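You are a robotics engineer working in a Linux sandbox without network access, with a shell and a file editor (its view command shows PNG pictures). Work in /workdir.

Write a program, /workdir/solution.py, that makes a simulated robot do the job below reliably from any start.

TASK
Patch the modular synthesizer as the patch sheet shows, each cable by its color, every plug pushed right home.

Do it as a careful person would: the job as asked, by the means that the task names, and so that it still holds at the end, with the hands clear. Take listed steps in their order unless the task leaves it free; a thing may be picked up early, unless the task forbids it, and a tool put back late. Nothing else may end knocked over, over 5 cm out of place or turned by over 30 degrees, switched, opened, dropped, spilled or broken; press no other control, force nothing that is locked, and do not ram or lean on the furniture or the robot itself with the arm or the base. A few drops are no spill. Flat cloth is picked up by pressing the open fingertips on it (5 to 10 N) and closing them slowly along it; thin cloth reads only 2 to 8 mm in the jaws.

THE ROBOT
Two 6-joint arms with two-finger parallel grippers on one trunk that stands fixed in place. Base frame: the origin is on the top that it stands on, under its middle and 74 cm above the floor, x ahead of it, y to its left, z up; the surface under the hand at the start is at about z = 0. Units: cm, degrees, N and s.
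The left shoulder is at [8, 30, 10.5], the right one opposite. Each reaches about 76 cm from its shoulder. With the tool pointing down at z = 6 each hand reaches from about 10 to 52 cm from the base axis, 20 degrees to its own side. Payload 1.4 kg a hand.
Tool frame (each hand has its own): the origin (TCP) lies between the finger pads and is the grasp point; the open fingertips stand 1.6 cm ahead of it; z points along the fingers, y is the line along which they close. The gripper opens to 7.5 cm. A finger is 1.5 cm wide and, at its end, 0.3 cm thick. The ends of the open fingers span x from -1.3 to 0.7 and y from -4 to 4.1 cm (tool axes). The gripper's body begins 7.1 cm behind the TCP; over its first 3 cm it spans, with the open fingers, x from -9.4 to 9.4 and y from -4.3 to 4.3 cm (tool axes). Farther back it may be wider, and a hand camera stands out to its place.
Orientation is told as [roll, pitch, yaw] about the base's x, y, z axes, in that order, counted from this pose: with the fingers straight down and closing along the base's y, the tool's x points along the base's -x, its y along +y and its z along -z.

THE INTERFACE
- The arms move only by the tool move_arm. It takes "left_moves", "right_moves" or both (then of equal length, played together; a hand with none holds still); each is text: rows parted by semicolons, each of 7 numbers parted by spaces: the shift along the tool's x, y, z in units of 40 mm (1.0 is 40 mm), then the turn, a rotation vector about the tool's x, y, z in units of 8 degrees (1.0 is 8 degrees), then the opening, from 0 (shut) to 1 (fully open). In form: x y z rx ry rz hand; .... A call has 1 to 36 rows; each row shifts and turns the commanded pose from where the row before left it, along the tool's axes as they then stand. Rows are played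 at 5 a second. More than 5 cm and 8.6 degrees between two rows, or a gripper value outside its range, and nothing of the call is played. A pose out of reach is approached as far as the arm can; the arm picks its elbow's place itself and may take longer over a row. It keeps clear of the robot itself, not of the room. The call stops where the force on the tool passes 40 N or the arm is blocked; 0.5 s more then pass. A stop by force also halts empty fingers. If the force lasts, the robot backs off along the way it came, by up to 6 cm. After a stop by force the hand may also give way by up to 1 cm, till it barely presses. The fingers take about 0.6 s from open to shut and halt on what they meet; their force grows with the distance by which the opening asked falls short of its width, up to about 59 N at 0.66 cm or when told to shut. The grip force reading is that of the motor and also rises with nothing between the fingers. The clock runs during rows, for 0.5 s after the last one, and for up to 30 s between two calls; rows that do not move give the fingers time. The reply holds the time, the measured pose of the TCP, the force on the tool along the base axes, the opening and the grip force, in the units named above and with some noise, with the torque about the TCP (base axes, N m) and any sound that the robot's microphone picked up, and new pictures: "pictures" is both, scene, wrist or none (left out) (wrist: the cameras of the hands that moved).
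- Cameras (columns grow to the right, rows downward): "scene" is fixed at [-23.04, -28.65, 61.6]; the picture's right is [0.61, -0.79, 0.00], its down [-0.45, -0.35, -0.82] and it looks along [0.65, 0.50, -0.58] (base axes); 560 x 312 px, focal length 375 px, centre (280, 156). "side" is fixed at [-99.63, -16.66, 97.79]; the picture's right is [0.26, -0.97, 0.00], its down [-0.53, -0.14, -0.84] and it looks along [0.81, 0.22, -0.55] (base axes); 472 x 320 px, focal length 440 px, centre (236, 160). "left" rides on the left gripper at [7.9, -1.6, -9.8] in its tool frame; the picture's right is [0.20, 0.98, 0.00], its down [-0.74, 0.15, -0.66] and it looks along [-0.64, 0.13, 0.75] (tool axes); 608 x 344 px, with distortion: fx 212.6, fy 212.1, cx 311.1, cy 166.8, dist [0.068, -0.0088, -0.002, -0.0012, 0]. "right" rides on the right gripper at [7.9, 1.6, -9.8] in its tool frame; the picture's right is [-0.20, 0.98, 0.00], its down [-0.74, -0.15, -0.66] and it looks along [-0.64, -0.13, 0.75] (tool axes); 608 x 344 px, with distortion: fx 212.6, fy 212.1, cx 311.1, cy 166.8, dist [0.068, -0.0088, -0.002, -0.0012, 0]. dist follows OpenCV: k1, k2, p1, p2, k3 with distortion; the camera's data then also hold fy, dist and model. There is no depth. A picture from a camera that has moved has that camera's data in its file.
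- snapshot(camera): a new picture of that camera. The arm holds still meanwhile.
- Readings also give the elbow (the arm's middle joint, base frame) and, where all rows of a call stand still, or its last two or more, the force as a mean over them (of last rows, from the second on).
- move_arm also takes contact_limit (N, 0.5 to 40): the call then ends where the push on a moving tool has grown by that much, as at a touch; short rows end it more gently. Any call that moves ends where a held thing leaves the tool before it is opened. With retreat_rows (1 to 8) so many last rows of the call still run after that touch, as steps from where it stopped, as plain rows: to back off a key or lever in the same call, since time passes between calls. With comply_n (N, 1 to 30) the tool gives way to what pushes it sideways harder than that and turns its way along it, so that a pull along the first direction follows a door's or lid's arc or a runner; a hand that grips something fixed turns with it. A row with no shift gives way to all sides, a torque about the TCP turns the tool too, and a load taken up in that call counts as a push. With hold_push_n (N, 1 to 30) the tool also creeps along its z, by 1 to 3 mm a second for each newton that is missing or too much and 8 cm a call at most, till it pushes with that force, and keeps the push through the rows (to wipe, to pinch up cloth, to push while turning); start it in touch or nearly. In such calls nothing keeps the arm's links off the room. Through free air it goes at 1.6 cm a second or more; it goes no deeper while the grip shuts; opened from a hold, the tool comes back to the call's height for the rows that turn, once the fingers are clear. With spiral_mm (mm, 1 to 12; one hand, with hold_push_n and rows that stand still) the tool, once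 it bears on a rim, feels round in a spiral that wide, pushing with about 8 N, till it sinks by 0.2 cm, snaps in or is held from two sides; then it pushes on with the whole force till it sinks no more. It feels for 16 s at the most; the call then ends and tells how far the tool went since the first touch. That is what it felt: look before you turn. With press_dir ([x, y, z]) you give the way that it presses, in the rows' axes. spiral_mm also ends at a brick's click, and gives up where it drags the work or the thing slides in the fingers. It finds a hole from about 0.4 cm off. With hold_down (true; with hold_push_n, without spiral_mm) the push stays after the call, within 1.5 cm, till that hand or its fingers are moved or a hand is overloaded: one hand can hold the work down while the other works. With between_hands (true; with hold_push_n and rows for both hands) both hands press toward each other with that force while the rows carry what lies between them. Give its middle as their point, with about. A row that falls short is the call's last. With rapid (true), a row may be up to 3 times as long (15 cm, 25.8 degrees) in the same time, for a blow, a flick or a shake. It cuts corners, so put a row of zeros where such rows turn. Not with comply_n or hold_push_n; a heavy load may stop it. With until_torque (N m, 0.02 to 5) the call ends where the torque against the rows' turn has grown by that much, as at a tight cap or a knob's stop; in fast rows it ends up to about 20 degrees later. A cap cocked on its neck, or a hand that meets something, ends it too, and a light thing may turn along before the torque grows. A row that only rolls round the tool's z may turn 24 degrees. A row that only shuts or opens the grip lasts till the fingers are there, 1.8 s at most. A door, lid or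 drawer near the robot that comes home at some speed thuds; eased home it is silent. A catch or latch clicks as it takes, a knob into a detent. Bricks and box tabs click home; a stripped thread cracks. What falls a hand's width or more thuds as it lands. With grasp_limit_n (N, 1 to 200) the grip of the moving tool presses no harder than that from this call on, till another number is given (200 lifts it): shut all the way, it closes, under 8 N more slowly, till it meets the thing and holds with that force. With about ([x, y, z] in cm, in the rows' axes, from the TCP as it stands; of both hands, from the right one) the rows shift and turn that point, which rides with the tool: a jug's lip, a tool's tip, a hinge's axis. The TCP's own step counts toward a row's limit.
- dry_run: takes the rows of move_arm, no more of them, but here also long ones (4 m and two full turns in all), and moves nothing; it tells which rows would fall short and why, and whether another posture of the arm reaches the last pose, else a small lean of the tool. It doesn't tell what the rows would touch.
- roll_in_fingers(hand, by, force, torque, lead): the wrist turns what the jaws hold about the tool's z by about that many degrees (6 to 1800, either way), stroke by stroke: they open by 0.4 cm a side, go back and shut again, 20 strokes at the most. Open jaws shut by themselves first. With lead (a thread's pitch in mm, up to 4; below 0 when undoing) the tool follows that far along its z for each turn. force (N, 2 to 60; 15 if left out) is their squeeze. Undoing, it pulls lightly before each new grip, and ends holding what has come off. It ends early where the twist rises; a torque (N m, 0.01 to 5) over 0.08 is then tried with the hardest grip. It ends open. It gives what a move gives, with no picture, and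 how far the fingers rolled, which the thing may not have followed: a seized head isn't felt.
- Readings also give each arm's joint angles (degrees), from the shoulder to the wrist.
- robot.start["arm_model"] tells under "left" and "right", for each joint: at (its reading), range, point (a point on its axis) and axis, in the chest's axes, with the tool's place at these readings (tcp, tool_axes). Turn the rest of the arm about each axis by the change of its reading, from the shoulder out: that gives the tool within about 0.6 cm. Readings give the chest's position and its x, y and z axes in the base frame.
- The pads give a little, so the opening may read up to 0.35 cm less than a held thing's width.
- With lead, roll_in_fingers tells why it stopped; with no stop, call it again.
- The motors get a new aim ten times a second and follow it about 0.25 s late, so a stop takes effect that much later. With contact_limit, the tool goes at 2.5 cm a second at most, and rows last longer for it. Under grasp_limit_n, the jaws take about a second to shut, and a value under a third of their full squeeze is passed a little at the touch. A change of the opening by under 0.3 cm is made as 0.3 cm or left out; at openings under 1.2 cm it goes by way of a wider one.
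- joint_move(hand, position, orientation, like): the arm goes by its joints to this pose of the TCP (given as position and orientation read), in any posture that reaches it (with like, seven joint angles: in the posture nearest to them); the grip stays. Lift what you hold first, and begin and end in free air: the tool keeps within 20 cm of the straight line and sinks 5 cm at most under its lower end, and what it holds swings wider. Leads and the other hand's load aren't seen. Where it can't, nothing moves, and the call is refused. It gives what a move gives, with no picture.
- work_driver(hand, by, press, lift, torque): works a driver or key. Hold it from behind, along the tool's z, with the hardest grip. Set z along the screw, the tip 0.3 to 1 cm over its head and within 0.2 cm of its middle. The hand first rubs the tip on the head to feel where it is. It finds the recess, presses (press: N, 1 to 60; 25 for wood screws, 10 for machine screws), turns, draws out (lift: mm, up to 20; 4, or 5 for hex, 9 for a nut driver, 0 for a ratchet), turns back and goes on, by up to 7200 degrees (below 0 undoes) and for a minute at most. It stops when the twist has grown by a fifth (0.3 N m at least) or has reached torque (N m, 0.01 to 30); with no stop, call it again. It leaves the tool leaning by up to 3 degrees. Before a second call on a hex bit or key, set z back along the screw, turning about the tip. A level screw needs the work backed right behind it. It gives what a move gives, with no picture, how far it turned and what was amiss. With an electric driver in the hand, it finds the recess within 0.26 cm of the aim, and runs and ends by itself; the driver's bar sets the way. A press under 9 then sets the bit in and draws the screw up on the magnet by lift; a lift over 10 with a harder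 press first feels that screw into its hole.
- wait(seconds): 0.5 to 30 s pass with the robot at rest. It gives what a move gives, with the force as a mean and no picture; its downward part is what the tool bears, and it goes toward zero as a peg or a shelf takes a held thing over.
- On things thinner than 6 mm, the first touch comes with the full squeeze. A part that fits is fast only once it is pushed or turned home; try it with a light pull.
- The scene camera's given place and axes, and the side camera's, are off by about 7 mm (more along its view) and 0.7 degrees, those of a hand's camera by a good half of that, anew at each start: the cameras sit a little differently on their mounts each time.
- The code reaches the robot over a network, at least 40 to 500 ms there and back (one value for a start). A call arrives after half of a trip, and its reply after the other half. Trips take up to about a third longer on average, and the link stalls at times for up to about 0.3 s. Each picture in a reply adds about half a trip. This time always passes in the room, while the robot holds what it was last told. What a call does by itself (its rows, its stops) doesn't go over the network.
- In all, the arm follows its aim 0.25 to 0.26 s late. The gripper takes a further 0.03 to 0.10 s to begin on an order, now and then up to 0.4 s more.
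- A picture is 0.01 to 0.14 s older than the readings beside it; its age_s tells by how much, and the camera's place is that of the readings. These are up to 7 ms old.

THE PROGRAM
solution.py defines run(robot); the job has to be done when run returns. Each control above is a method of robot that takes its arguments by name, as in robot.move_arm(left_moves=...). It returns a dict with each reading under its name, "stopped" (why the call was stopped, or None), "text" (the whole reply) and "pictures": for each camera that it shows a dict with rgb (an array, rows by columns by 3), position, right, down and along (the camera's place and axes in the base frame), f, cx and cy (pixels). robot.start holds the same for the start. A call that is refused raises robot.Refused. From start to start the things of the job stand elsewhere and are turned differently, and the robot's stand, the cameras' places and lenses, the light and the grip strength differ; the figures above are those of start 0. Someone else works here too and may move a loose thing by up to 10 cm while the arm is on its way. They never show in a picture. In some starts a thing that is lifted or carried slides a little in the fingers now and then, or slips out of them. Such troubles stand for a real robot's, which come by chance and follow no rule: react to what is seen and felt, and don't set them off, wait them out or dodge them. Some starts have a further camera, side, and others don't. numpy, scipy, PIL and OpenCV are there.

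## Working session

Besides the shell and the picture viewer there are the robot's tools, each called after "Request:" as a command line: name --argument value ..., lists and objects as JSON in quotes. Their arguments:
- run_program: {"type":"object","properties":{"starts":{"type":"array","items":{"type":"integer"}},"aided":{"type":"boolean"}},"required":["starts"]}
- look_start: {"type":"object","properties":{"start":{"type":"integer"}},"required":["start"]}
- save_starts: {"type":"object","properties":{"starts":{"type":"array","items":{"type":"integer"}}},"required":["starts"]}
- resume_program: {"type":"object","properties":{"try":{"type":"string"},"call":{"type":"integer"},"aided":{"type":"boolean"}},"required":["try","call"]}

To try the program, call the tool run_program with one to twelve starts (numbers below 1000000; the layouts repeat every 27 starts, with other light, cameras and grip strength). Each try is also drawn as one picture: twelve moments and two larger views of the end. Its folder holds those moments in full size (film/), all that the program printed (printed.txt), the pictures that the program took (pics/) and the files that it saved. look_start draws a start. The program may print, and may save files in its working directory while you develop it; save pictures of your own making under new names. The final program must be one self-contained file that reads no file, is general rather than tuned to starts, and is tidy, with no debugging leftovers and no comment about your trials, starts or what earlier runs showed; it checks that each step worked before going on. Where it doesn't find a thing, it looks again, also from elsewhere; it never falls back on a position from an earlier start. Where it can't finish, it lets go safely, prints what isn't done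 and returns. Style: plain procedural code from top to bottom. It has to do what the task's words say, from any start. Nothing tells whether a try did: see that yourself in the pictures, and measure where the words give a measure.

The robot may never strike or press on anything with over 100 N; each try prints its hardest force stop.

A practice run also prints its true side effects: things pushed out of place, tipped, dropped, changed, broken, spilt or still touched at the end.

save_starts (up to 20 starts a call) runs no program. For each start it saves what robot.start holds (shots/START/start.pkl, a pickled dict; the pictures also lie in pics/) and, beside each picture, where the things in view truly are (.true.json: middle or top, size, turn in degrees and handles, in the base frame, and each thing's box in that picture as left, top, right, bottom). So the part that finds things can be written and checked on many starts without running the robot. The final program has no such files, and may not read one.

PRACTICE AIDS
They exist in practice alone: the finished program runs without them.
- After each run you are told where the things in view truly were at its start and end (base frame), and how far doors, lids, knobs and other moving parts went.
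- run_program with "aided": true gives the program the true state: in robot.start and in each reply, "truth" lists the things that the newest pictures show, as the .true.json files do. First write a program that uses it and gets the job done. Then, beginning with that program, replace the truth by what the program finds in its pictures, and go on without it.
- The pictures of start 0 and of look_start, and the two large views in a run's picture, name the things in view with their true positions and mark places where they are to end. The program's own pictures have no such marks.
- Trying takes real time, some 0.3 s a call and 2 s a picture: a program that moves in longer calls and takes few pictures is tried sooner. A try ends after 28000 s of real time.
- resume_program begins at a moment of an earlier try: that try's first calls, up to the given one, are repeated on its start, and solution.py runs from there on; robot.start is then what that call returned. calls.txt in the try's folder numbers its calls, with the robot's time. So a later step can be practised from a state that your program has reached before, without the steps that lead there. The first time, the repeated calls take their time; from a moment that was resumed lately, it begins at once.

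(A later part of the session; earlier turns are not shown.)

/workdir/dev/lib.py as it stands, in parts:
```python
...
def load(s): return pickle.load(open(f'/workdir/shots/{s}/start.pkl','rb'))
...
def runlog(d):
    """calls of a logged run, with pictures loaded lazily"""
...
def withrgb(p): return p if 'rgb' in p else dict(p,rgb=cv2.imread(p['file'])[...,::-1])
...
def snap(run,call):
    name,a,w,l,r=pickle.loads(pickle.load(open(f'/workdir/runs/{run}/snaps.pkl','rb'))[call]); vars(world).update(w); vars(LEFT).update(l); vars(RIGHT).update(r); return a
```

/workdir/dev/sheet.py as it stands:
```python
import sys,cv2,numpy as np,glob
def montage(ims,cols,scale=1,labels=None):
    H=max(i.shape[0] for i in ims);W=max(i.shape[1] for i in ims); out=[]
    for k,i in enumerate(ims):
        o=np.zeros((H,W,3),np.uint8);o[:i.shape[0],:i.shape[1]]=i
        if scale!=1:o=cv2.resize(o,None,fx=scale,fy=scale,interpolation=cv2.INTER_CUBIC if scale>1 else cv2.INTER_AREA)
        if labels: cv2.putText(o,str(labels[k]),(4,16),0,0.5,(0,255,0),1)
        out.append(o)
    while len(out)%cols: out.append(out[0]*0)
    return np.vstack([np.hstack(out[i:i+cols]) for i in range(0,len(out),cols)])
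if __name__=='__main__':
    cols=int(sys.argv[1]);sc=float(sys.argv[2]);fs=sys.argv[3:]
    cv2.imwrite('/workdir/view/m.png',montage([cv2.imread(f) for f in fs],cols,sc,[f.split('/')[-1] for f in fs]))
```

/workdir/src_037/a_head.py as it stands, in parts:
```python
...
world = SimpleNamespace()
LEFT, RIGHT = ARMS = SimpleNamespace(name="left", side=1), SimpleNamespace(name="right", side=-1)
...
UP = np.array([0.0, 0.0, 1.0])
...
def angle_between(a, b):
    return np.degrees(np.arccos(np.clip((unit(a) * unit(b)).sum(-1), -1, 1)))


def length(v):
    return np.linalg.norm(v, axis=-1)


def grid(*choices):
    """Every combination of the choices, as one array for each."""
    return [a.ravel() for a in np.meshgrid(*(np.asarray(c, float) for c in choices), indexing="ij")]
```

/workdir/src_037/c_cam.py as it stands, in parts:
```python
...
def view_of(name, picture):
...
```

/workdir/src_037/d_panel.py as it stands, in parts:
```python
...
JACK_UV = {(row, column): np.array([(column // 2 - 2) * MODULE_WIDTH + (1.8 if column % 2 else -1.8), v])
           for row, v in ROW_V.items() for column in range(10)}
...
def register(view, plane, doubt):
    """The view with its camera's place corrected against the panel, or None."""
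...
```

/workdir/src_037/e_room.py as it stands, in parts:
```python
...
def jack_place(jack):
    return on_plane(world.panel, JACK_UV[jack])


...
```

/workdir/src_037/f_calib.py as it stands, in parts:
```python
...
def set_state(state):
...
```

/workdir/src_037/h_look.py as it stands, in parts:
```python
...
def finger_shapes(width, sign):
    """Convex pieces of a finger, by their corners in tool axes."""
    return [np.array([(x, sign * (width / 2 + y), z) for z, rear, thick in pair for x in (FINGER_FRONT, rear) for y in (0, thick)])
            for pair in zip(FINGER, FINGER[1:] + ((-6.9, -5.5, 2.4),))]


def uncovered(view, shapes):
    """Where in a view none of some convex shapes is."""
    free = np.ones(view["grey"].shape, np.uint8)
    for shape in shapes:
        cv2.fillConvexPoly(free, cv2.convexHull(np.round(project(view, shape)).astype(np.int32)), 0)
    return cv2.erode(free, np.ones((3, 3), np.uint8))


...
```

```bash
cd /workdir && cat src/k_take.py src/m_sheet.py src/x_start.py; cat dev/hooks.py; cat dev/lib.py; cat dev/at.py; cat dev/build.py
```

```text
# ---------------------------------------------------------------- finding and taking plugs

SURE = 0.6  # the likeness from which on a thing counts as a plug


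def likely_spots(colour):
    """Places to look at for a loose plug of a colour, the likeliest first."""
    if colour in world.last_seen:
        yield world.last_seen[colour]
    for name in world.fixed_cameras:
        for plug, _ in find_plugs([snapshot(name)], colour, flat=True)[:1]:
            yield plug[:3]
    for uv in ((0, -20), (-30, -15), (30, -15), (0, -2), (0, -38)):
        yield on_plane(world.panel, uv) * [1, 1, 0]


def plugs_near(spot, colour):
    """The loose plugs of a colour that are found by looking at a spot, each seen from two sides."""
    views = [look_at(handiest(spot), spot, (24, 30, 38), (50, 70, 88))]
    for _ in range(3):
        found = find_plugs(views[-2:], colour)
        if len(views) > 1 and found and found[0][1] > SURE:
            world.search_views = views[-2:]
            return [sharpened(views[-2:], colour, plug) for plug, score in found if score > SURE]
        found = found or find_plugs(views[-1:], colour)
        if not found:
            break
        spot, way = found[0][0][:3], azimuth_of(found[0][0][3:])
        views.append(look_at(handiest(spot), spot, (18, 23, 29), (30, 42, 55), views[-2:], (way - 90, way + 90)))
    return []


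def locate(colour):
    for spot in likely_spots(colour):
        with suppress(RuntimeError):
            plugs = plugs_near(spot, colour)
            if plugs:
                world.last_seen[colour] = plugs[0][:3]
                return plugs
    return []


def tether(colour):
    """The place of the jack that holds a cable's other plug, or None."""
    return next((jack_place(jack) for jack, owner in world.filled.items() if owner == colour), None)


def choose_grasp(plugs, colour, costs, whim):
    """The best grasp on one of the plugs; one that can't be followed by an insertion costs more. Whim varies the choice."""
    options, detour = [], 14 if tether(colour) is None else 25
    for arm, plug in product(ARMS, plugs):
        rods = standing_rods() + [plug_rod(neighbour) for neighbour in plugs if neighbour is not plug]
        wide = 3.0 if lies_flat(plug) else 3.8
        for gap, skew in [(wide, skew) for skew in (0, -20, 20, -40, 40, -60, 60)] + [(2.0, 0)]:
            for grasp in grasps(arm, plug, rods, gap, skew):
                onward = costs[arm.name].get(grasp.slant, detour + 0.03 * angle_between(grasp.R[:, 2], -UP))
                options.append((grasp.cost + onward + 1.5 * (gap < wide) + world.dice.uniform(0, whim), grasp))
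    if not options:
        raise RuntimeError("the plug is out of reach")
    return min(options, key=lambda option: option[0])[1]


def swing(a, b):
    """The least rotation that takes one direction to another."""
    return turn(unit(np.cross(a, b)) * angle_between(a, b))


def held_plug(arm):
    p, R = true_pose(arm)
    return np.r_[p + R @ arm.held[:3], R @ arm.held[3:]]


def hold(arm, plug):
    """Notes that the hand holds a plug that is so placed now."""
    p, R = true_pose(arm)
    arm.held = np.r_[(plug[:3] - p) @ R, plug[3:] @ R]


def check_held(arm):
    """Corrects the held plug's place by the hand's own camera, as far as that can tell: not along the line of sight."""
    view = see(arm)
    plug, side = held_plug(arm), true_pose(arm)[1][:, 1]
    across = unit(np.cross(plug[:3] - view["p"], side))
    plug, score = adjusted(view, arm.colour, plug, [shifting(0.5 * across), shifting(0.08 * side)])
    if score > 0.25:
        hold(arm, plug)


def close_on(arm, plug, grounded):
    """Shuts the fingers on a plug, which grounded fingertips pick up from what it lies on, and checks the grip."""
    p, R = true_pose(arm)
    arm.held = None
    grip(arm, 0, picture=True)
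    if not 0.85 < arm.width < 1.35:
        raise RuntimeError("the fingers did not close on the plug's body")
    lifted = grounded * (lowest_finger(p, R, 1.1, slice(4)) - floor_under(plug[:3]))
    arm.held, arm.taken_as = normal_plugs(np.r_[(plug[:3] + lifted * UP - p) @ R, plug[3:] @ R] * [1, 0, 1, 1, 0, 1]), R
    check_held(arm)
    if slant_of(arm.held) > 0 and not -0.7 < lead_of(arm.held) < 1.45:
        arm.held = None
        raise RuntimeError("the grip is too near an end of the plug")
    withdraw(arm, 4)


def take(grasp, colour):
    """Brings the fingers around a plug, looking at it anew on the way, and lifts it."""
    arm, plug, R, gap = grasp.arm, grasp.plug, grasp.R, grasp.gap
    take_turn(arm)
    arm.gap, arm.colour = gap, colour
    travel(arm, [joints_of(arm, grasp_place(plug, R, gap)[0] + 5 * way_out(R), R)], picture=True)
    for off in (2.2, 0):
        view = see(arm)
        refit, score = refit_plug(view, colour, plug, UP if lies_flat(plug) else unit(plug[:3] - view["p"]))
        if score < 0.3:
            raise RuntimeError("the plug is not where it was")
        plug, R = refit, swing(plug[3:], refit[3:]) @ R
        place, short = grasp_place(plug, R, gap)
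        if off or short:
            follow(arm, line_to(arm, place + off * way_out(R), R), speed=0.3, picture=off > 0)
        else:
            reach(arm, place, R)
    grounded = lies_flat(plug) and short > 0
    if grounded:
        press(arm, true_pose(arm)[0], [(0.3, 0, 0.7), (0.6, 0, 0.7), (0.6, 0, 0.7)])
    close_on(arm, plug, grounded)


def clutter(colour, points):
    """How much of other cables the last search showed around points on the table, from 0 to 1."""
    ring, most = np.vstack([heading(np.arange(0, 360, 15)) * radius for radius in (1, 2, 3, 4)]), 0
    for view in world.search_views:
        shown = np.max([tint(view, c) for c in COLOURS if c != colour], 0) * view["free"]
        most = np.maximum(most, sample(shown, project(view, points[:, None] + ring)).mean(1) ** 0.5)
    return most


def table_spots(colour):
    """Open places on the table for a plug of a colour, and a cost for each."""
    spots = np.column_stack(grid(np.arange(4, 56, 2.5), np.arange(-62, 63, 2.5), [PLUG_RADIUS]))
    local = in_axes(world.panel, spots)
    spots = spots[(np.abs(local[:, 0]) < 42) & (local[:, 1] > -42) & (synth_distance(spots) > 5)]
    if tether(colour) is None:
        strain = 0
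    else:
        spots = spots[length(spots - tether(colour)) < 30]
        strain = 0.3 * np.maximum(length(spots - tether(colour)) - 24, 0)
    return spots, strain + 6 * clutter(colour, spots) + world.dice.uniform(0, 0.7, len(spots))


def take_anew(arm):
    """Sets the held plug flat on the table, tilts the hand over it and takes it again, at a useful slant."""
    plug, (spots, cost) = held_plug(arm), table_spots(arm.colour)
    lead, pivot = lead_of(arm.held), pivot_of(arm.held)
    index, azimuth = grid(range(len(spots)), np.arange(0, 360, 15))
    spots, cost = spots[index.astype(int)], cost[index.astype(int)]
    tilts = np.linspace(90 - min(angle_between(arm.held[3:], UP), 130), 90 - FLAT_SLANT, 13)
    R = pointing(azimuth[:, None], tilts, 180)
    p = spots[:, None] - R @ pivot
    p[..., 2] -= lowest_finger(p, R, 1.1)
    q = joints_of(arm, p[:, ::6], R[:, ::6])
    cost += 0.08 * length(spots - plug[:3]) + 0.2 * np.maximum(12 - joint_room(q).min(1), 0) + 0.02 * np.abs(q[:, -1, 4])
    cost += 0.02 * angle_between(heading(azimuth), arm.taken_as @ arm.held[3:] * [1, 1, 0])
    fit = np.flatnonzero(joint_room(q).min(1) > 5)
    fit = fit[np.argsort(cost[fit])[:1500]]
    fit = fit[clearance(arm, q[fit], 1.6, cord_rods(), 0).min(1) > 1.5][:12]
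    best = fit[travel(arm, joints_of(arm, p[fit, 0] + 3 * UP, R[fit, 0]), picture=True)]
    see(arm)
    follow(arm, line_to(arm, p[best, 0] + 0.3 * UP, R[best, 0]), speed=0.3)
    grip(arm, 0, squeeze=LIGHT_SQUEEZE)
    rows = [0, 0, *range(len(tilts)), -1, -1]
    bear(arm, p[best, rows] - 0.2 * UP, R[best, rows], 3)
    (p, R), way = true_pose(arm), heading(azimuth[best])
    world.last_seen[arm.colour] = spots[best]
    grip(arm, 1.7)
    close_on(arm, np.r_[(p + R @ pivot + lead * way)[:2], PLUG_RADIUS, way], True)


def flat_grasp_costs(plugs, costs):
    """Roughly, what it would cost to take and insert each of many plugs that lie on the table."""
    best, azimuth = np.full(len(plugs), 30.0), azimuth_of(plugs[:, 3:])
    for arm, slant in product(ARMS, (FLAT_SLANT, 90)):
        R = pointing(azimuth[:, None] + [-20, 0, 20], 90 - slant, 180)
        q = joints_of(arm, plugs[:, None, :3] + UP, R)
        cramped = np.maximum(12 - joint_room(q).min(1), 0) + 4 * np.maximum(2.5 - clearance(arm, q[:, 1], 3.0, [], 0), 0)
        best = np.minimum(best, costs[arm.name].get(slant, 30) + 0.5 * cramped)
    return best


def lay_down(arm, costs):
    """Draws the held plug to a place on the table where it can be taken for its jack, and lets it go."""
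    plug, R, colour = held_plug(arm), arm.taken_as, arm.colour
    way = unit(R @ arm.held[3:] * [1, 1, 0])
    spots, cost = table_spots(colour)
    drags = (spots - plug[:3]) * [1, 1, 0]
    swerve = np.degrees(np.arctan2(np.cross(way, drags)[:, 2], drags @ way))
    turns = about_axis(2, swerve * (1 - np.exp(-length(drags) / 12)))
    R = turns @ R
    p = spots - R @ arm.held[:3]
    p[:, 2] -= np.minimum(lowest_finger(p, R, 1.2), (p + R @ (arm.held[:3] + TIP * arm.held[3:]))[:, 2]) - 0.5
    cost += flat_grasp_costs(np.hstack([spots, turns @ way]), costs) + 0.06 * length(drags) + 0.015 * np.abs(swerve)
    cost += np.maximum(8 - length(drags), 0)
    ahead = p + UP * 3 - unit(drags) * np.minimum(length(drags) / 2, 8)[:, None]
    q, before = joints_of(arm, p, R), joints_of(arm, ahead, R)
    fit = np.flatnonzero(np.minimum(joint_room(q), joint_room(before)) > 5)
    fit = fit[np.minimum(*(clearance(arm, x[fit], 3.0, cord_rods(), 0) for x in (q, before))) > 1]
    fit = fit[np.argsort(cost[fit])[:12]]
    best = fit[travel(arm, before[fit])]
    follow(arm, line_to(arm, p[best], R[best]), speed=0.4)
    grip(arm, 3.0)
    arm.held, world.last_seen[colour] = None, spots[best]
    withdraw(arm, 5)


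def fetch(colour, jack, whim):
    """Gets a plug into a hand that can insert it, first moving or turning it if it lies awkwardly.

    Returns that arm, or None if the plug seems to stand in the jack already.
    """
    costs = {arm.name: insertion_costs(arm, jack) for arm in ARMS}
    for moves in range(4):
        plugs = locate(colour)
        if not plugs or any(rod_distance(plug[:3], jack_place(jack), jack_place(jack) + 3 * UP) < 0.8 and plug[5] < -0.8 for plug in plugs):
            world.filled[jack] = colour
            world.doubtful.add(jack)
            return None
        grasp = choose_grasp(plugs, colour, costs, whim + 0.5 * moves)
        take(grasp, colour)
        if grasp.slant in costs[grasp.arm.name]:
            if grasp.slant in STEEP_SLANTS:
                take_anew(grasp.arm)
            return grasp.arm
        lay_down(grasp.arm, costs)
    raise RuntimeError("the plug will not lie within reach")


# ---------------------------------------------------------------- the patch sheet
# The sheet leans behind the synthesizer. It shows the panel with a dot on each jack in use, and a list of the cables below.

LIST_UV = np.array([(-17.0, -8.5 - 1.6 * line) for line in range(5)])


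def sheet_plane(back, yaw):
    axes = world.room[1] @ about_axis(2, yaw) @ about_axis(0, 60)
    return on_plane(world.room, (0, back)) - UP * PANEL_HEIGHT + axes[:, 1] * 21.2, axes


def coloured_spots(view, plane, spots):
    """For each colour, which of some spots of the sheet has it; None unless that is clear."""
    def colours(uv):
        return sample(np.float32(view["rgb"]), project(view, on_plane(plane, uv)))

    paper = np.percentile(colours(np.column_stack(grid(np.arange(-14, 15), np.arange(-15, -8, 0.7)))), 80, axis=0)
    inks = colours(spots[:, None] + 0.2 * heading(np.arange(0, 360, 60))[:, :2]).mean(1) / paper
    hue, saturation, value = cv2.cvtColor(np.float32(inks)[None], cv2.COLOR_RGB2HSV)[0].T
    scores = {colour: saturation * np.minimum(3 * value, 1) * (1 - (((hue - own + 180) % 360 - 180) / 36) ** 2) for colour, own in HUES.items()}
    scores["white"] = 1.5 * (inks.min(1) - 0.55)
    best = {colour: int(np.argmax(score)) for colour, score in scores.items()}
    clear = all(np.sort(score)[-1] > 0.15 + max(np.sort(score)[-2], 0.05) for score in scores.values())
    return best if clear and len(set(best.values())) == len(COLOURS) else None


def patch_shown(view):
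    """The cables' colours and their two jacks, in the order of the sheet's list, or None."""
    planes = [sheet_plane(back, yaw) for back in (6, 9, 12) for yaw in (-7, 0, 7)]
    _, shift, plane = max(((*best_shift(view, plane, 10.0), plane) for plane in planes), key=lambda match: match[0])
    plane = on_plane(plane, shift), plane[1]
    view = register(view, plane, (6, 2))
    if view is None:
        return None
    rows = {row: coloured_spots(view, plane, np.array([JACK_UV[row, column] for column in range(10)])) for row in ROW_V}
    lines = coloured_spots(view, plane, LIST_UV)
    if not (lines and all(rows.values())):
        return None
    return [(colour, [(row, rows[row][colour]) for row in ROW_V]) for colour in sorted(lines, key=lines.get)]


def read_sheet():
    middle, views = on_plane(sheet_plane(10, 0), (0, -4)), []
    for arm in 3 * handiest(middle):
        with suppress(RuntimeError):
            views.append(look_at([arm], middle, (32, 38), (10, 25, 40), views, facing=[azimuth_of(world.room[1][:, 1])]))
            for view in [views[-1], *map(snapshot, world.fixed_cameras if len(views) > 2 else ())]:
                patch = patch_shown(view)
                if patch:
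                    return patch
    raise RuntimeError("the patch sheet could not be read")
# ---------------------------------------------------------------- the job

def begin(robot):
    """Takes stock of the robot and finds the panel in the fixed cameras' pictures."""
    world.robot, world.dice = robot, np.random.default_rng(1)
    world.filled, world.doubtful, world.snapped = {}, set(), False
    world.last_seen, world.search_views, world.balance = {}, [], {}
    world.fixed_cameras = [name for name in ("scene", "side") if name in robot.start["pictures"]]
    for index, arm in enumerate(ARMS):
        arm.drawn = SimpleNamespace(base=np.array([6, 30 * arm.side, 10.5]), axes=np.eye(3))
        arm.states = 3 + index * len(ARM_DOUBT) + np.arange(len(ARM_DOUBT))
        arm.q, arm.held, arm.parked, arm.in_step, arm.calibrated = None, None, False, True, False
        arm.lag, arm.way = np.array([-FRICTION, FRICTION]), np.zeros(6)
    take_reply(robot.start)
    for arm in ARMS:
        p, R = tool_pose(arm.drawn, arm.q)
        view = view_of(arm.name, robot.start["pictures"][arm.name])
        arm.drawn.mount = (view["p"] - p) @ R, R.T @ view["R"]
        arm.aim, arm.gap, arm.squeeze = arm.q, min(arm.width, FULL_GAP), FULL_SQUEEZE
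    fixed = [view_of(name, robot.start["pictures"][name]) for name in world.fixed_cameras]
    _, place, view = max(((*find_panel(view), view) for view in fixed), key=lambda match: match[0])
    closer = panel_near(view, place)
    world.overseer, world.overseen = view["name"], place if closer is None else closer
    set_state(np.r_[place, ARM_GUESS, ARM_GUESS])
    world.doubt = np.diag(np.r_[3, 3, 2.5, ARM_DOUBT, ARM_DOUBT] ** 2)
    world.room = world.panel
    for arm in ARMS:
        centres, radii = robot_balls(arm, arm.q, FULL_GAP)
        arm.at_rest = arm_rods(arm, arm.q)
        arm.wall = max(21.0, float((in_axes(world.room, centres)[:, 1] + radii).max()))


def prepare():
    """Calibrates both arms against the panel and reads the sheet; returns the colour that belongs in each jack."""
    for arm in sorted(ARMS, key=lambda arm: -length(arm.base - world.panel[0])):
        calibrate(arm)
    pin_panel()
    return {jack: colour for colour, jacks in read_sheet() for jack in jacks}



# ======== hooks
def _truth(colour):
    T=world.reply.get('truth') or []
    T=T.get('things',[]) if isinstance(T,dict) else T
    return [(t['centre'],t['yaw'],t.get('tilt')) for t in T if t['name']==colour+' plug']
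def _short(x):
    if isinstance(x,SimpleNamespace) and hasattr(x,'slant'): return f'<{x.arm.name} s{x.slant:.0f} t{angle_between(x.R[:,2],-UP):.0f} c{x.cost:.1f} {x.plug}>'
    if isinstance(x,SimpleNamespace): return getattr(x,'name',None) or f'<{x.arm.name} {x.slant:.0f} c{x.cost:.1f} {x.plug}>'
    if isinstance(x,dict): return ('view'+('+' if 'marks' in x else '-')) if 'rgb' in x else 'dict'
    if isinstance(x,(list,tuple)): return '['+' '.join(_short(y) for y in x[:6])+']'
    if isinstance(x,(float,np.floating)): return f'{x:.2f}'
    if isinstance(x,np.ndarray) and x.size>12: return f'array{x.shape}'
    return str(x)
def _hook(name,extra=None):
    if name not in globals(): return
    f=globals()[name]
    def g(*a,**k):
        try: r=f(*a,**k)
        except RuntimeError as e: note(name,_short(a),'RAISED',e); raise
        note(name,_short(a),'->',_short(r),*(extra(r,*a,**k) if extra else ())); return r
    globals()[name]=g
def _sum(): return dict(state=world.state.copy(),filled=dict(world.filled))
def _k_see(r,arm): keep('see',arm=arm.name,p=r['p'],R=r['R'],marks='marks' in r,held=arm.held,width=arm.width,pose=true_pose(arm),**_sum()); return ()
_see0=see
def see(arm):
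    before=hand_camera(arm); r=_see0(arm); _k_see(r,arm)
    note('   see',arm.name,len(r['marks'][0]) if 'marks' in r else '-',r['p']-before['p'],f"{length(turn_of(r['R']@before['R'].T)):.2f}"); return r
for _n in ('calibrate','choose_grasp','find_plugs','insert','plug_in','connect','push_in','regrip','rake','read_sheet','seat_depth','back_off','park','refind_panel'): _hook(_n)
_hook('locate',lambda r,c,*k:(_truth(c),))
_hook('lay_down',lambda r,a,*k:(world.last_seen[a.colour],_truth(a.colour)))
_hook('take',lambda r,g,c:(g.arm.held,g.arm.width))
_hook('check_held',lambda r,a:(a.held,_truth(a.colour)))
def _rel(a,t):
    d=unit(true_pose(a)[1][:,2]*[1,1,0]); j=min(JACK_UV,key=lambda j:length(jack_place(j)-t)); m=tip_of(a)-jack_place(j); return np.array([m@d,m@np.cross(UP,d),m[2]])
_hook('set_down',lambda r,a,t,*k,**kk:('rel',_rel(a,t),_tilt(a).split(' ht')[0],[x for x in _truth(a.colour) if length(np.array(x[0])-t)<7]))
_hook('refit_plug'); _hook('find_jack'); _hook('panel_near',lambda r,v,p:(r-p if r is not None else '',)); _hook('unseated'); _hook('close_on',lambda r,a,*k:(a.held,a.width,_tilt(a)))
_size0,_adjusted0,_LASTFIT=size_up,adjusted,[0,0,0,0]
def adjusted(view,*a):
    r=_adjusted0(view,*a); _LASTFIT[:]=r,view,a[1],a[2]
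    if len(a[2])==3 and view['name']!=_HOLDER[0].name if _HOLDER[0] else False: _sized(_HOLDER[0])
    return r
_HOLDER=[None]
def size_up(arm,*a):
    _HOLDER[0]=arm
    try: return _size0(arm,*a)
    except RuntimeError as e: note('size_up RAISED',e); raise
    finally: _HOLDER[0]=None
def _sized(arm):
    (fit,score),view,plug,changes=_LASTFIT; T=_truth(arm.colour); t=min(T,key=lambda t:length(np.array(t[0])-fit[:3])) if T else None; p,R=true_pose(arm)
    keep('watched',n=_ncalls(),view={k:view[k] for k in('name','p','R','lens')},own=np.packbits(view['free']),pose=(p,R),width=arm.width,plug=plug,changes=changes,fit=fit,score=score,truth=t,colour=arm.colour,arm=arm.name,balance=dict(world.balance),**_sum())
    face=np.cross(plug[3:],R[:,1]); d=fit[:3]-plug[:3]
    note('   watched',f'{score:.2f} slant {slant_of(np.r_[0,0,0,plug[3:]@R]):.0f}->{slant_of(np.r_[0,0,0,fit[3:]@R]):.1f} along {d@plug[3:]:.2f} face {d@face:.2f} tilt {angle_between(fit[3:],-UP):.0f}/{t[2] if t else 0}')
_SNAPS={}
def _ncalls(): return sum(1 for e in _LOG if e[0]=='call')+_BASE[0]
def _plain(x):
    if x is LEFT or x is RIGHT: return ('arm',x.name)
    if isinstance(x,(list,tuple)) and any(isinstance(y,dict) for y in x): return None
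    return x if not isinstance(x,SimpleNamespace) else None
def _snapper(name):
    if name not in globals(): return
    f=globals()[name]
    def g(*a,**k):
        w={n:v for n,v in vars(world).items() if n not in('robot','reply')}; w['search_views']=[]
        _SNAPS.setdefault(_ncalls(),_pk.dumps((name,[_plain(x) for x in a],w,vars(LEFT),vars(RIGHT)))); note('>>',name,_short(a)); return f(*a,**k)
    globals()[name]=g
for _n in ('connect','plug_in','insert','inspect'): _snapper(_n)
_dump0=dump
def dump(): _dump0(); _pk.dump(_SNAPS,open('snaps.pkl','wb'))
def restore(robot,run_name,call):
    name,a,w,l,r=_pk.loads(_pk.load(open(f'/workdir/runs/{run_name}/snaps.pkl','rb'))[call])
    vars(world).update(w); vars(LEFT).update(l); vars(RIGHT).update(r); world.robot=robot; world.reply=dict(robot.start,pictures={}); _BASE[0]=call; note('RESUMED',call)
    if 'clock' in robot.start: take_reply(world.reply)
    else: take_reply(robot.wait(seconds=0.5))
    return [(LEFT if x[1]=='left' else RIGHT) if isinstance(x,tuple) and x[0]=='arm' else x for x in a]
def _tilt(arm):
    p,R=true_pose(arm); T=_truth(arm.colour)
    if not T: return ''
    c,y,t=min(T,key=lambda t:length(np.array(t[0])-p)); d=np.radians(y-90-azimuth_of(np.cross(R[:,1],UP)))
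    way=np.r_[heading(y-90)[:2]*math.sin(math.radians(t)),-math.cos(math.radians(t))]@R
    return f"z{c[2]} al{t*np.cos(d):.0f} sd{t*np.sin(d):.0f} ht{angle_between(R[:,2],-UP):.0f} slant{math.degrees(math.atan2(way[0],way[2])):.0f}/{math.degrees(math.atan2(arm.held[3],arm.held[5])) if arm.held is not None else 0:.0f} w{arm.width} F{world.reply[arm.name+'_contact_force'][2]:.0f} g{world.reply[arm.name+'_grip_force']:.0f}"
def _brief(name):
    f=globals()[name]
    def g(arm,*a,**k):
        b=_tilt(arm)
        try: r=f(arm,*a,**k)
        except RuntimeError as e: note('##',name,b,'RAISED',e); raise
        note('##',name,b,'=>',_tilt(arm)); return r
    globals()[name]=g
for _n in ('bear','take_anew','push_in','regrip'): _brief(_n)
import glob,pickle,json,time,sys
import numpy as np
np.set_printoptions(suppress=True,linewidth=200,precision=2)
for f in sorted(glob.glob('/workdir/src/[a-y]_*.py')): exec(compile(open(f).read(),f,'exec'))
from sheet import montage
def load(s): return pickle.load(open(f'/workdir/shots/{s}/start.pkl','rb'))
def truth(s):
    T={}
    for f in glob.glob(f'/workdir/shots/{s}/pics/*true.json'):
        for t in json.load(open(f))['things']: T[t['name'],tuple(t['centre'])]=t
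    return list(T.values())
def show(ims,cols=3,scale=1,labels=None): cv2.imwrite('/workdir/view/m.png',montage([i[...,::-1] if i.ndim==3 else np.dstack([i]*3) for i in ims],cols,scale,labels))
def runlog(d):
    """calls of a logged run, with pictures loaded lazily"""
    import os
    d=d if d.startswith('/') else glob.glob(f'/workdir/runs/{d}*')[0]
    L=pickle.load(open(d+'/log.pkl','rb')); files=sorted(f for f in glob.glob(d+'/pics/*.png') if not os.path.basename(f).startswith('000'))
    files.sort(key=lambda f:int(os.path.basename(f).split('_')[0])); k=0
    for e in L:
        if e[0]=='call':
            for n,p in e[3].get('pictures',{}).items():
                assert files[k].endswith(n+'.png'),(files[k],n); p['file']=files[k]; k+=1
    return L
def withrgb(p): return p if 'rgb' in p else dict(p,rgb=cv2.imread(p['file'])[...,::-1])
def replay(name,upto=10**9):
    """runs the filter over a logged run; yields (call number, view, reply)"""
    L=runlog(name); begin(Fake(L[0][1])); n=0
    for e in L[1:]:
        if e[0]!='call': continue
        n+=1; r=e[3]
        if n>upto: return
        if 'clock' in r:
            before=[a.q for a in ARMS]; take_reply(dict(r,pictures={}))
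            for a,b in zip(ARMS,before): a.way=np.clip(a.way+(a.q-b)/0.3,-1,1)
        for a in ARMS:
            if a.name in r.get('pictures',{}):
                world.reply['pictures']={a.name:withrgb(r['pictures'][a.name])}; yield n,a,r
exec(open('/workdir/dev/fake.py').read())
def draw_plug(im,view,plug,col=(255,0,255),k=1,off=(0,0)):
    a,_=outline_pixels(view,plug[None],0.)
    for p in np.vstack([a[0],project(view,(plug[:3]+TIP*plug[3:])[None])]): cv2.circle(im,tuple(np.round((p-off+.5)*k*8-4).astype(int).tolist()),8,col,-1,cv2.LINE_AA,3)
def crop_plug(view,plugs,half=45,k=3,gain=1):
    c=np.clip(np.round(project(view,plugs[0][None,:3])[0]).astype(int),half,np.array(view['grey'].shape[::-1])-half)-half
    im=cv2.resize(np.uint8(255*(view['rgb'][c[1]:c[1]+2*half,c[0]:c[0]+2*half]/255.)**(1/gain)),None,fx=k,fy=k,interpolation=cv2.INTER_CUBIC)
    for p,col in zip(plugs,((255,0,255),(0,255,255),(0,255,0))): draw_plug(im,view,p,col,k,c)
    return im
def loadview(v,f):
    rgb=np.ascontiguousarray(cv2.imread(f)[...,::-1]); return dict(v,rgb=rgb,grey=rgb.astype(np.float32).mean(2))
def snap(run,call):
    name,a,w,l,r=pickle.loads(pickle.load(open(f'/workdir/runs/{run}/snaps.pkl','rb'))[call]); vars(world).update(w); vars(LEFT).update(l); vars(RIGHT).update(r); return a
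"""at(run,call): restores the state nearest before a call and takes that call's readings"""
exec(open('/workdir/dev/lib.py').read())
import re
def at(run,call):
    S=pickle.load(open(f'/workdir/runs/{run}/snaps.pkl','rb')); snap(run,max(k for k in S if k<=call))
    L=runlog(run); m=re.search(r'RESUMED (\d+)',open(f'/workdir/runs/{run}/notes.txt').readline()); n=int(m.group(1)) if m else 0; last=None
    for e in L[1:]:
        if e[0]=='call':
            n+=1
            if n>call: break
            if 'clock' in e[3]: last=e
        if e[0]=='keep' and e[1]=='see': set_state(e[2]['state']); world.filled=e[2]['filled']
    st=world.state.copy(); take_reply(dict(last[3],pictures={})); set_state(st); return last
import sys,glob
parts=[open(f).read() for f in sorted(glob.glob('/workdir/src/[a-y]_*.py'))]
main=sys.argv[1] if len(sys.argv)>1 else 'final'
if main=='final': txt=''.join(parts)+open('/workdir/src/z_run.py').read()
else: txt=''.join(parts)+open(main).read()+open('/workdir/dev/wrap.py').read()+''.join(open(f).read() for f in sys.argv[2:])
open('/workdir/solution.py','w').write(txt.rstrip()+'\n'); compile(txt,'s','exec'); print(len(txt.split('\n')),'lines')
```

```bash
cd /workdir && grep -n 'unseated\|>> connect' runs/037_start6/notes.txt | cut -c1-170 | head -20; grep -n 'unseated\|>> connect' runs/037_start8/notes.txt | cut -c1-170 | head -20; cat dev/pics.py dev/nn.sh dev/s.py dev/wrap.py
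```

```text
26:[25 t85] >> connect [yellow [out 0]]
72:[59 t185] >> connect [yellow [in 2]]
233:[220 t626] >> connect [red [out 2]]
282:[257 t729] >> connect [red [in 4]]
377:[328 t936] >> connect [green [out 1]]
437:[384 t1086] >> connect [green [in 6]]
500:[446 t1251] >> connect [blue [out 4]]
554:[494 t1372] >> connect [blue [in 8]]
596:[526 t1460] >> connect [white [out 6]]
650:[570 t1579] >> connect [white [in 9]]
702:[615 t1701] unseated [] -> [[out 1] [out 6] [in 9]]
703:[615 t1701] >> connect [green [out 1]]
852:[774 t2056] >> connect [white [out 6]]
1038:[958 t2558] >> connect [white [in 9]]
1207:[1135 t3006] unseated [] -> [[out 6] [in 9]]
23:[20 t73] >> connect [yellow [out 0]]
74:[61 t184] >> connect [yellow [in 2]]
126:[107 t312] >> connect [red [out 2]]
178:[149 t427] >> connect [red [in 4]]
243:[209 t616] >> connect [green [out 1]]
292:[249 t730] >> connect [green [in 6]]
341:[291 t848] >> connect [blue [out 4]]
387:[327 t939] >> connect [blue [in 8]]
439:[365 t1052] >> connect [white [out 6]]
490:[411 t1168] >> connect [white [in 9]]
550:[464 t1324] unseated [] -> [[out 1] [in 6] [in 8] [out 6] [in 9]]
551:[464 t1324] >> connect [green [out 1]]
707:[636 t1738] >> connect [green [in 6]]
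863:[802 t2148] >> connect [blue [in 8]]
1021:[971 t2569] >> connect [white [out 6]]
1200:[1156 t3054] >> connect [white [in 9]]
1387:[1339 t3554] unseated [] -> [[in 6] [out 6] [in 9]]
"""pics.py RUN FIRST LAST [cols scale gain]: montage of the pictures of calls FIRST..LAST"""
from lib import *
import sys
L=runlog(sys.argv[1]); a,b=int(sys.argv[2]),int(sys.argv[3]); cols=int(sys.argv[4]) if len(sys.argv)>4 else 3; sc=float(sys.argv[5]) if len(sys.argv)>5 else 0.8; gain=float(sys.argv[6]) if len(sys.argv)>6 else 1.3
import re,glob
first=open(glob.glob(f'/workdir/runs/{sys.argv[1]}*')[0]+'/notes.txt').readline(); 
m=re.search(r'RESUMED (\d+)',first); n=int(m.group(1)) if m else 0
ims=[];labs=[]
for e in L[1:]:
    if e[0]=='call':
        n+=1
        if a<=n<=b:
            for k,p in e[3].get('pictures',{}).items():
                im=withrgb(p)['rgb']; ims.append(cv2.resize(np.uint8(255*(im/255.)**(1/gain)),(608,344))); labs.append(f'{n} {k}')
show(ims,cols,sc,labs)
#!/bin/bash
# nn.sh RUN a b pattern width
awk -v a=$2 -v b=$3 '{n=$1; gsub(/[^0-9]/,"",n); if (n+0>=a && n+0<=b) print}' runs/$1/notes.txt | grep -E "$4" | cut -c1-${5:-170}
"""compact summary: s.py RUN... ; one line per attempt that is not a plain success"""
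import sys,re,glob,os
for run in sys.argv[1:]:
  for d in sorted(glob.glob(f'/workdir/runs/{run}*')):
    try: L=open(d+'/notes.txt').read().split('\n')
    except FileNotFoundError: continue
    out=[];cur=None;good=[]
    for l in L:
        m=re.match(r'\[(\d+) t(\d+)\] +(.*)',l)
        if not m:
            if 'Error' in l: out.append('  '+l[:150])
            continue
        n,t,r=m.groups()
        if r.startswith('>> plug_in'):
            a=re.findall(r'\w+',r[10:]); cur=dict(n=n,t=int(t),w=a[0][0]+':'+a[1]+a[2],ev=[],pecks=0,laid=0)
        elif cur is None:
            if 'RAISED' in r and 'back_off' in r and out: out[-1]+=' BO!'
            elif 'RAISED' in r and 'lay_down' not in r: out.append(f'  [{n}] '+r[:100])
        elif r.startswith('take'):
            g=re.search(r'<(\w)\w+ s(\S+) t(\d+)',r); w=re.search(r'(\S+)$',r)[1]
            cur['ev'].append(f'{g[1].upper()}s{g[2]}t{g[3]}'+('!' if 'RAISED' in r else f'w{w}'))
        elif r.startswith('lay_down'): cur['ev'].append('lay'+('!' if 'RAISED' in r else '')); cur['laid']+=1
        elif r.startswith('set_down'): cur['pecks']+=1
        elif r.startswith('insert'): cur['ev'].append(f"p{cur['pecks']-1}")
        elif r.startswith('regrip'): cur['ev'].append('rg')
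        elif r.startswith(('STOP','REFUSED')): cur['ev'].append(f'[{n}]'+next((k for k in ('other arm','body','blocked','force','left the tool','REFUSED','out of reach') if k in r),r[:40]))
        elif r.startswith('heard') and 'snap' not in r: cur['ev'].append(f'[{n}]'+r[:20])
        elif r.startswith('plug_in'):
            s=f"{cur['w']} {int(t)-cur['t']}s "+' '.join(cur['ev'])
            if 'RAISED' in r: out.append(f"  [{cur['n']}-{n}] {s} X {r.split('RAISED')[1][:60]}")
            else: good.append(f"{cur['w']}"+('*'*cur['laid'])+f"/{cur['pecks']-1}"+''.join(' '+e for e in cur['ev'] if e.startswith('[')))
            cur=None
    print(d.split('/')[-1],f't={t} calls={n}','ok:',' '.join(good))
    last=None;k=0;shown=0
    for o in out+['']:
        key=re.sub(r'\[[\d-]+\]|\d+s |\w:\w+','',o)
        if key==last: k+=1; continue
        if k: print(f'     x{k} more')
        k=0;last=key;shown+=1
        if o and shown<=int(os.environ.get('N',14)): print(o[:170])
        elif shown>int(os.environ.get('N',14)): k=0; last=None

# ======== dev wrapper
import pickle as _pk, time as _tm, traceback as _tb, os as _os
np.set_printoptions(suppress=True, precision=2, linewidth=200)
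_LOG = []
_OUT = [None]
_BASE = [0]
def note(*a):
    if _OUT[0] is None: _OUT[0] = open('notes.txt', 'w')
    print(f'[{sum(1 for e in _LOG if e[0] == "call")+_BASE[0]} t{world.reply.get("clock",0):.0f}]', *a, file=_OUT[0], flush=True)
def keep(tag, **k): _LOG.append(('keep', tag, k))
class _Proxy:
    def __init__(s, r): s.r = r; s.start = r.start; s.Refused = r.Refused; _LOG.append(('start', r.start))
    def __getattr__(s, n):
        def f(**k):
            try: r = getattr(s.r, n)(**k)
            except s.r.Refused as e:
                _LOG.append(('call', n, k, {'refused': str(e)})); note('REFUSED', n, e); raise
            c = dict(r); c['pictures'] = {a: {x: y for x, y in p.items() if x != 'rgb'} for a, p in r.get('pictures', {}).items()}
            if 'truth' in c: c['truth'] = [{x: t.get(x) for x in ('name', 'centre', 'yaw', 'tilt')} for t in c['truth'] if 'plug' in t['name'] or 'synth' in t['name']]
            c['text'] = c.get('text', '')[:0]
            _LOG.append(('call', n, k, c))
            if r.get('stopped') or 'out of reach' in r.get('text',''): note('STOP', r['stopped'], [l for l in r['text'].split('\n') if 'out of reach' in l])
            if r.get('heard'): note('heard', r['heard'])
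            return r
        return f
def dump(): _pk.dump(_LOG, open('log.pkl', 'wb'))
_run = run
def run(robot):
    t = _tm.process_time()
    try: _run(_Proxy(robot))
    except Exception:
        note(_tb.format_exc()); print('CRASH', _tb.format_exc()[-150:])
    dump(); print('cpu', round(_tm.process_time() - t), 'calls', sum(1 for e in _LOG if e[0] == 'call'))
```

```bash
cd /workdir/dev && python3 pics.py 037_start8 461 464 2 1.0 1.2; ./nn.sh 2>/dev/null; cd ..; dev/nn.sh 037_start8 455 466 '.' 150
```

```text
[456 t1298] ## bear z6.7 al-4 sd2 ht25 slant28/25 w1.1 F2 g30 => z6.6 al-1 sd0 ht24 slant24/25 w1.1 F12 g30
[457 t1298] heard snap
[457 t1303] ## bear z6.6 al-1 sd0 ht24 slant24/25 w1.1 F12 g30 => z6.2 al-1 sd0 ht23 slant23/25 w1.1 F19 g30
[459 t1305] push_in [right [in 9]] -> None
[459 t1305] ## push_in z6.7 al-4 sd2 ht25 slant28/25 w1.14 F1 g14 => z6.2 al-1 sd0 ht24 slant24/0 w2.59 F3 g0
[460 t1308] plug_in [white [in 9]] -> None
[460 t1308] connect [white [in 9]] -> True
[461 t1314]    see right 7 [ 0.01 -0.04  0.01] 0.07
[462 t1316]    see right 12 [ 0.01 -0.01 -0.04] 0.10
[463 t1319]    see right 7 [ 0.   -0.02 -0.01] 0.06
[464 t1324]    see right 9 [-0.03 -0.02 -0.08] 0.16
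[464 t1324] unseated [] -> [[out 1] [in 6] [in 8] [out 6] [in 9]]
[464 t1324] >> connect [green [out 1]]
[464 t1324] >> plug_in [green [out 1]]
[465 t1324] panel_near [view- [ 46.47 -11.8  -98.92]] -> [ 46.46 -11.8  -98.93] [-0.01  0.   -0.01]
[466 t1327]    see right - [0. 0. 0.] 0.00
[466 t1327] find_plugs [[view-] green] -> [[[56.1  21.54  0.65  0.56  0.82 -0.14] 0.49] [[43.24  1.78  6.18  0.47  0.83 -0.28] 0.44] [[47.32  8.12  5.
```

View /workdir/view/m.png

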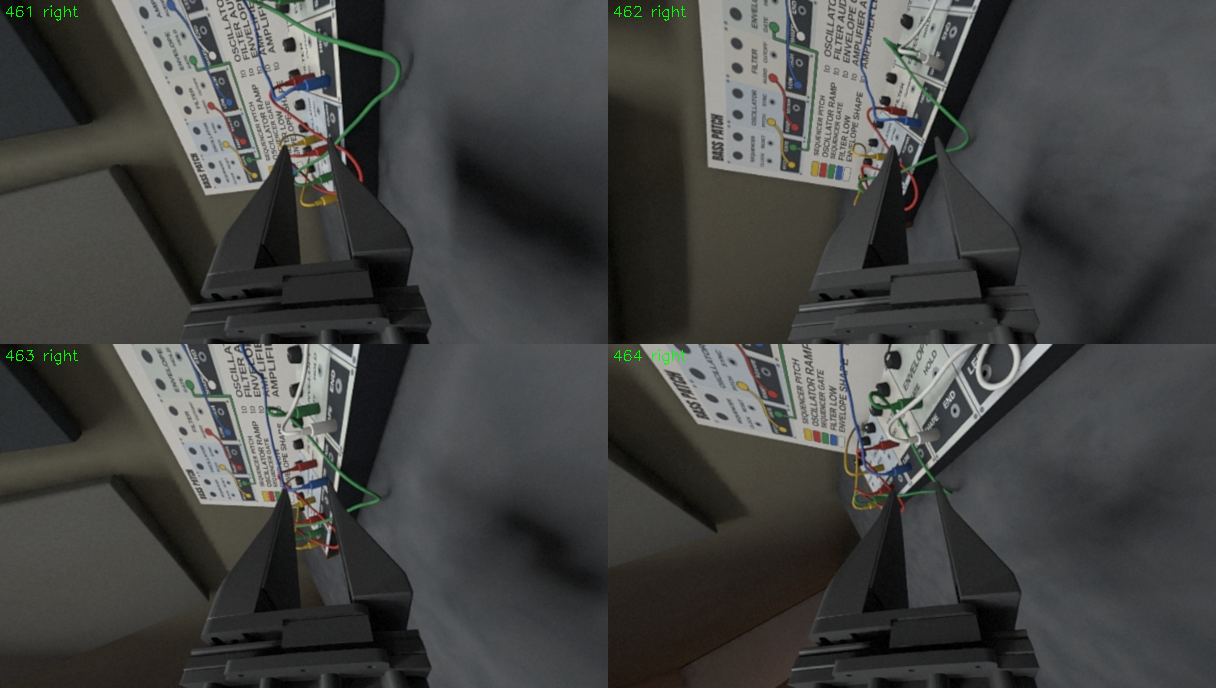

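```bash
cd /workdir/dev && cat > t50.py <<'E'
exec(open('/workdir/dev/lib.py').read())
import collections
for run in ('037_start8','037_start6'):
    L=runlog(run); S=pickle.load(open(f'/workdir/runs/{run}/snaps.pkl','rb')); snap(run,min(S)); n=0; last=None; cnt=collections.Counter(); tot=0; bad=[]; emp=[0,0]
    for e in L[1:]:
        if e[0]=='call':
            n+=1; last=e[3]
        if e[0]=='keep' and e[1]=='see' and e[2]['marks'] and e[2]['filled'] and e[2]['arm'] in last.get('pictures',{}) and n<900:
            k=e[2]; set_state(k['state']); arm=LEFT if k['arm']=='left' else RIGHT; arm.width=k['width']
            v=dict(view_of(arm.name,withrgb(last['pictures'][arm.name])),p=k['p'],R=k['R'])
            palm = np.column_stack(grid((-4, 1.2), np.linspace(-4.7, 4.7, 7), (-6.0, -8.5)))
            v['free']=uncovered(dict(v, p=arm.mount[0], R=arm.mount[1]), [palm, *finger_shapes(arm.width, 1), *finger_shapes(arm.width, -1)])
            f=register(v,world.panel,(0.5,1.0))
            if f is None: continue
            tot+=1
            for j in k['filled']:
                if length(f['marks'][0]-JACK_UV[j]).min()<0.1:
                    el=90-angle_between(k['p']-jack_place(j),UP); bad.append((n,j,round(float(el)),round(float(length(k['p']-jack_place(j)))))); cnt[j]+=1
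    print(run,tot,dict(cnt)); print(bad[:25])
E
python3 t50.py
```

```text
037_start8 105 {('in', 2): 2, ('out', 0): 1, ('out', 1): 2, ('in', 6): 2, ('in', 4): 2, ('in', 8): 1}
[(130, ('in', 2), 20, 18), (193, ('out', 0), 2, 22), (225, ('in', 2), 15, 19), (308, ('out', 1), 9, 22), (308, ('in', 6), 12, 17), (329, ('in', 4), 26, 30), (398, ('in', 8), 10, 17), (463, ('out', 1), 17, 37), (463, ('in', 6), 24, 27), (647, ('in', 4), 33, 31)]
037_start6 139 {('out', 0): 5, ('in', 6): 1, ('in', 4): 1, ('in', 8): 2}
[(136, ('out', 0), 6, 12), (156, ('out', 0), 2, 11), (157, ('out', 0), 6, 11), (160, ('out', 0), 2, 10), (164, ('out', 0), 2, 11), (612, ('in', 6), 22, 29), (614, ('in', 4), 23, 29), (863, ('in', 8), 36, 23), (864, ('in', 8), 26, 20)]
```

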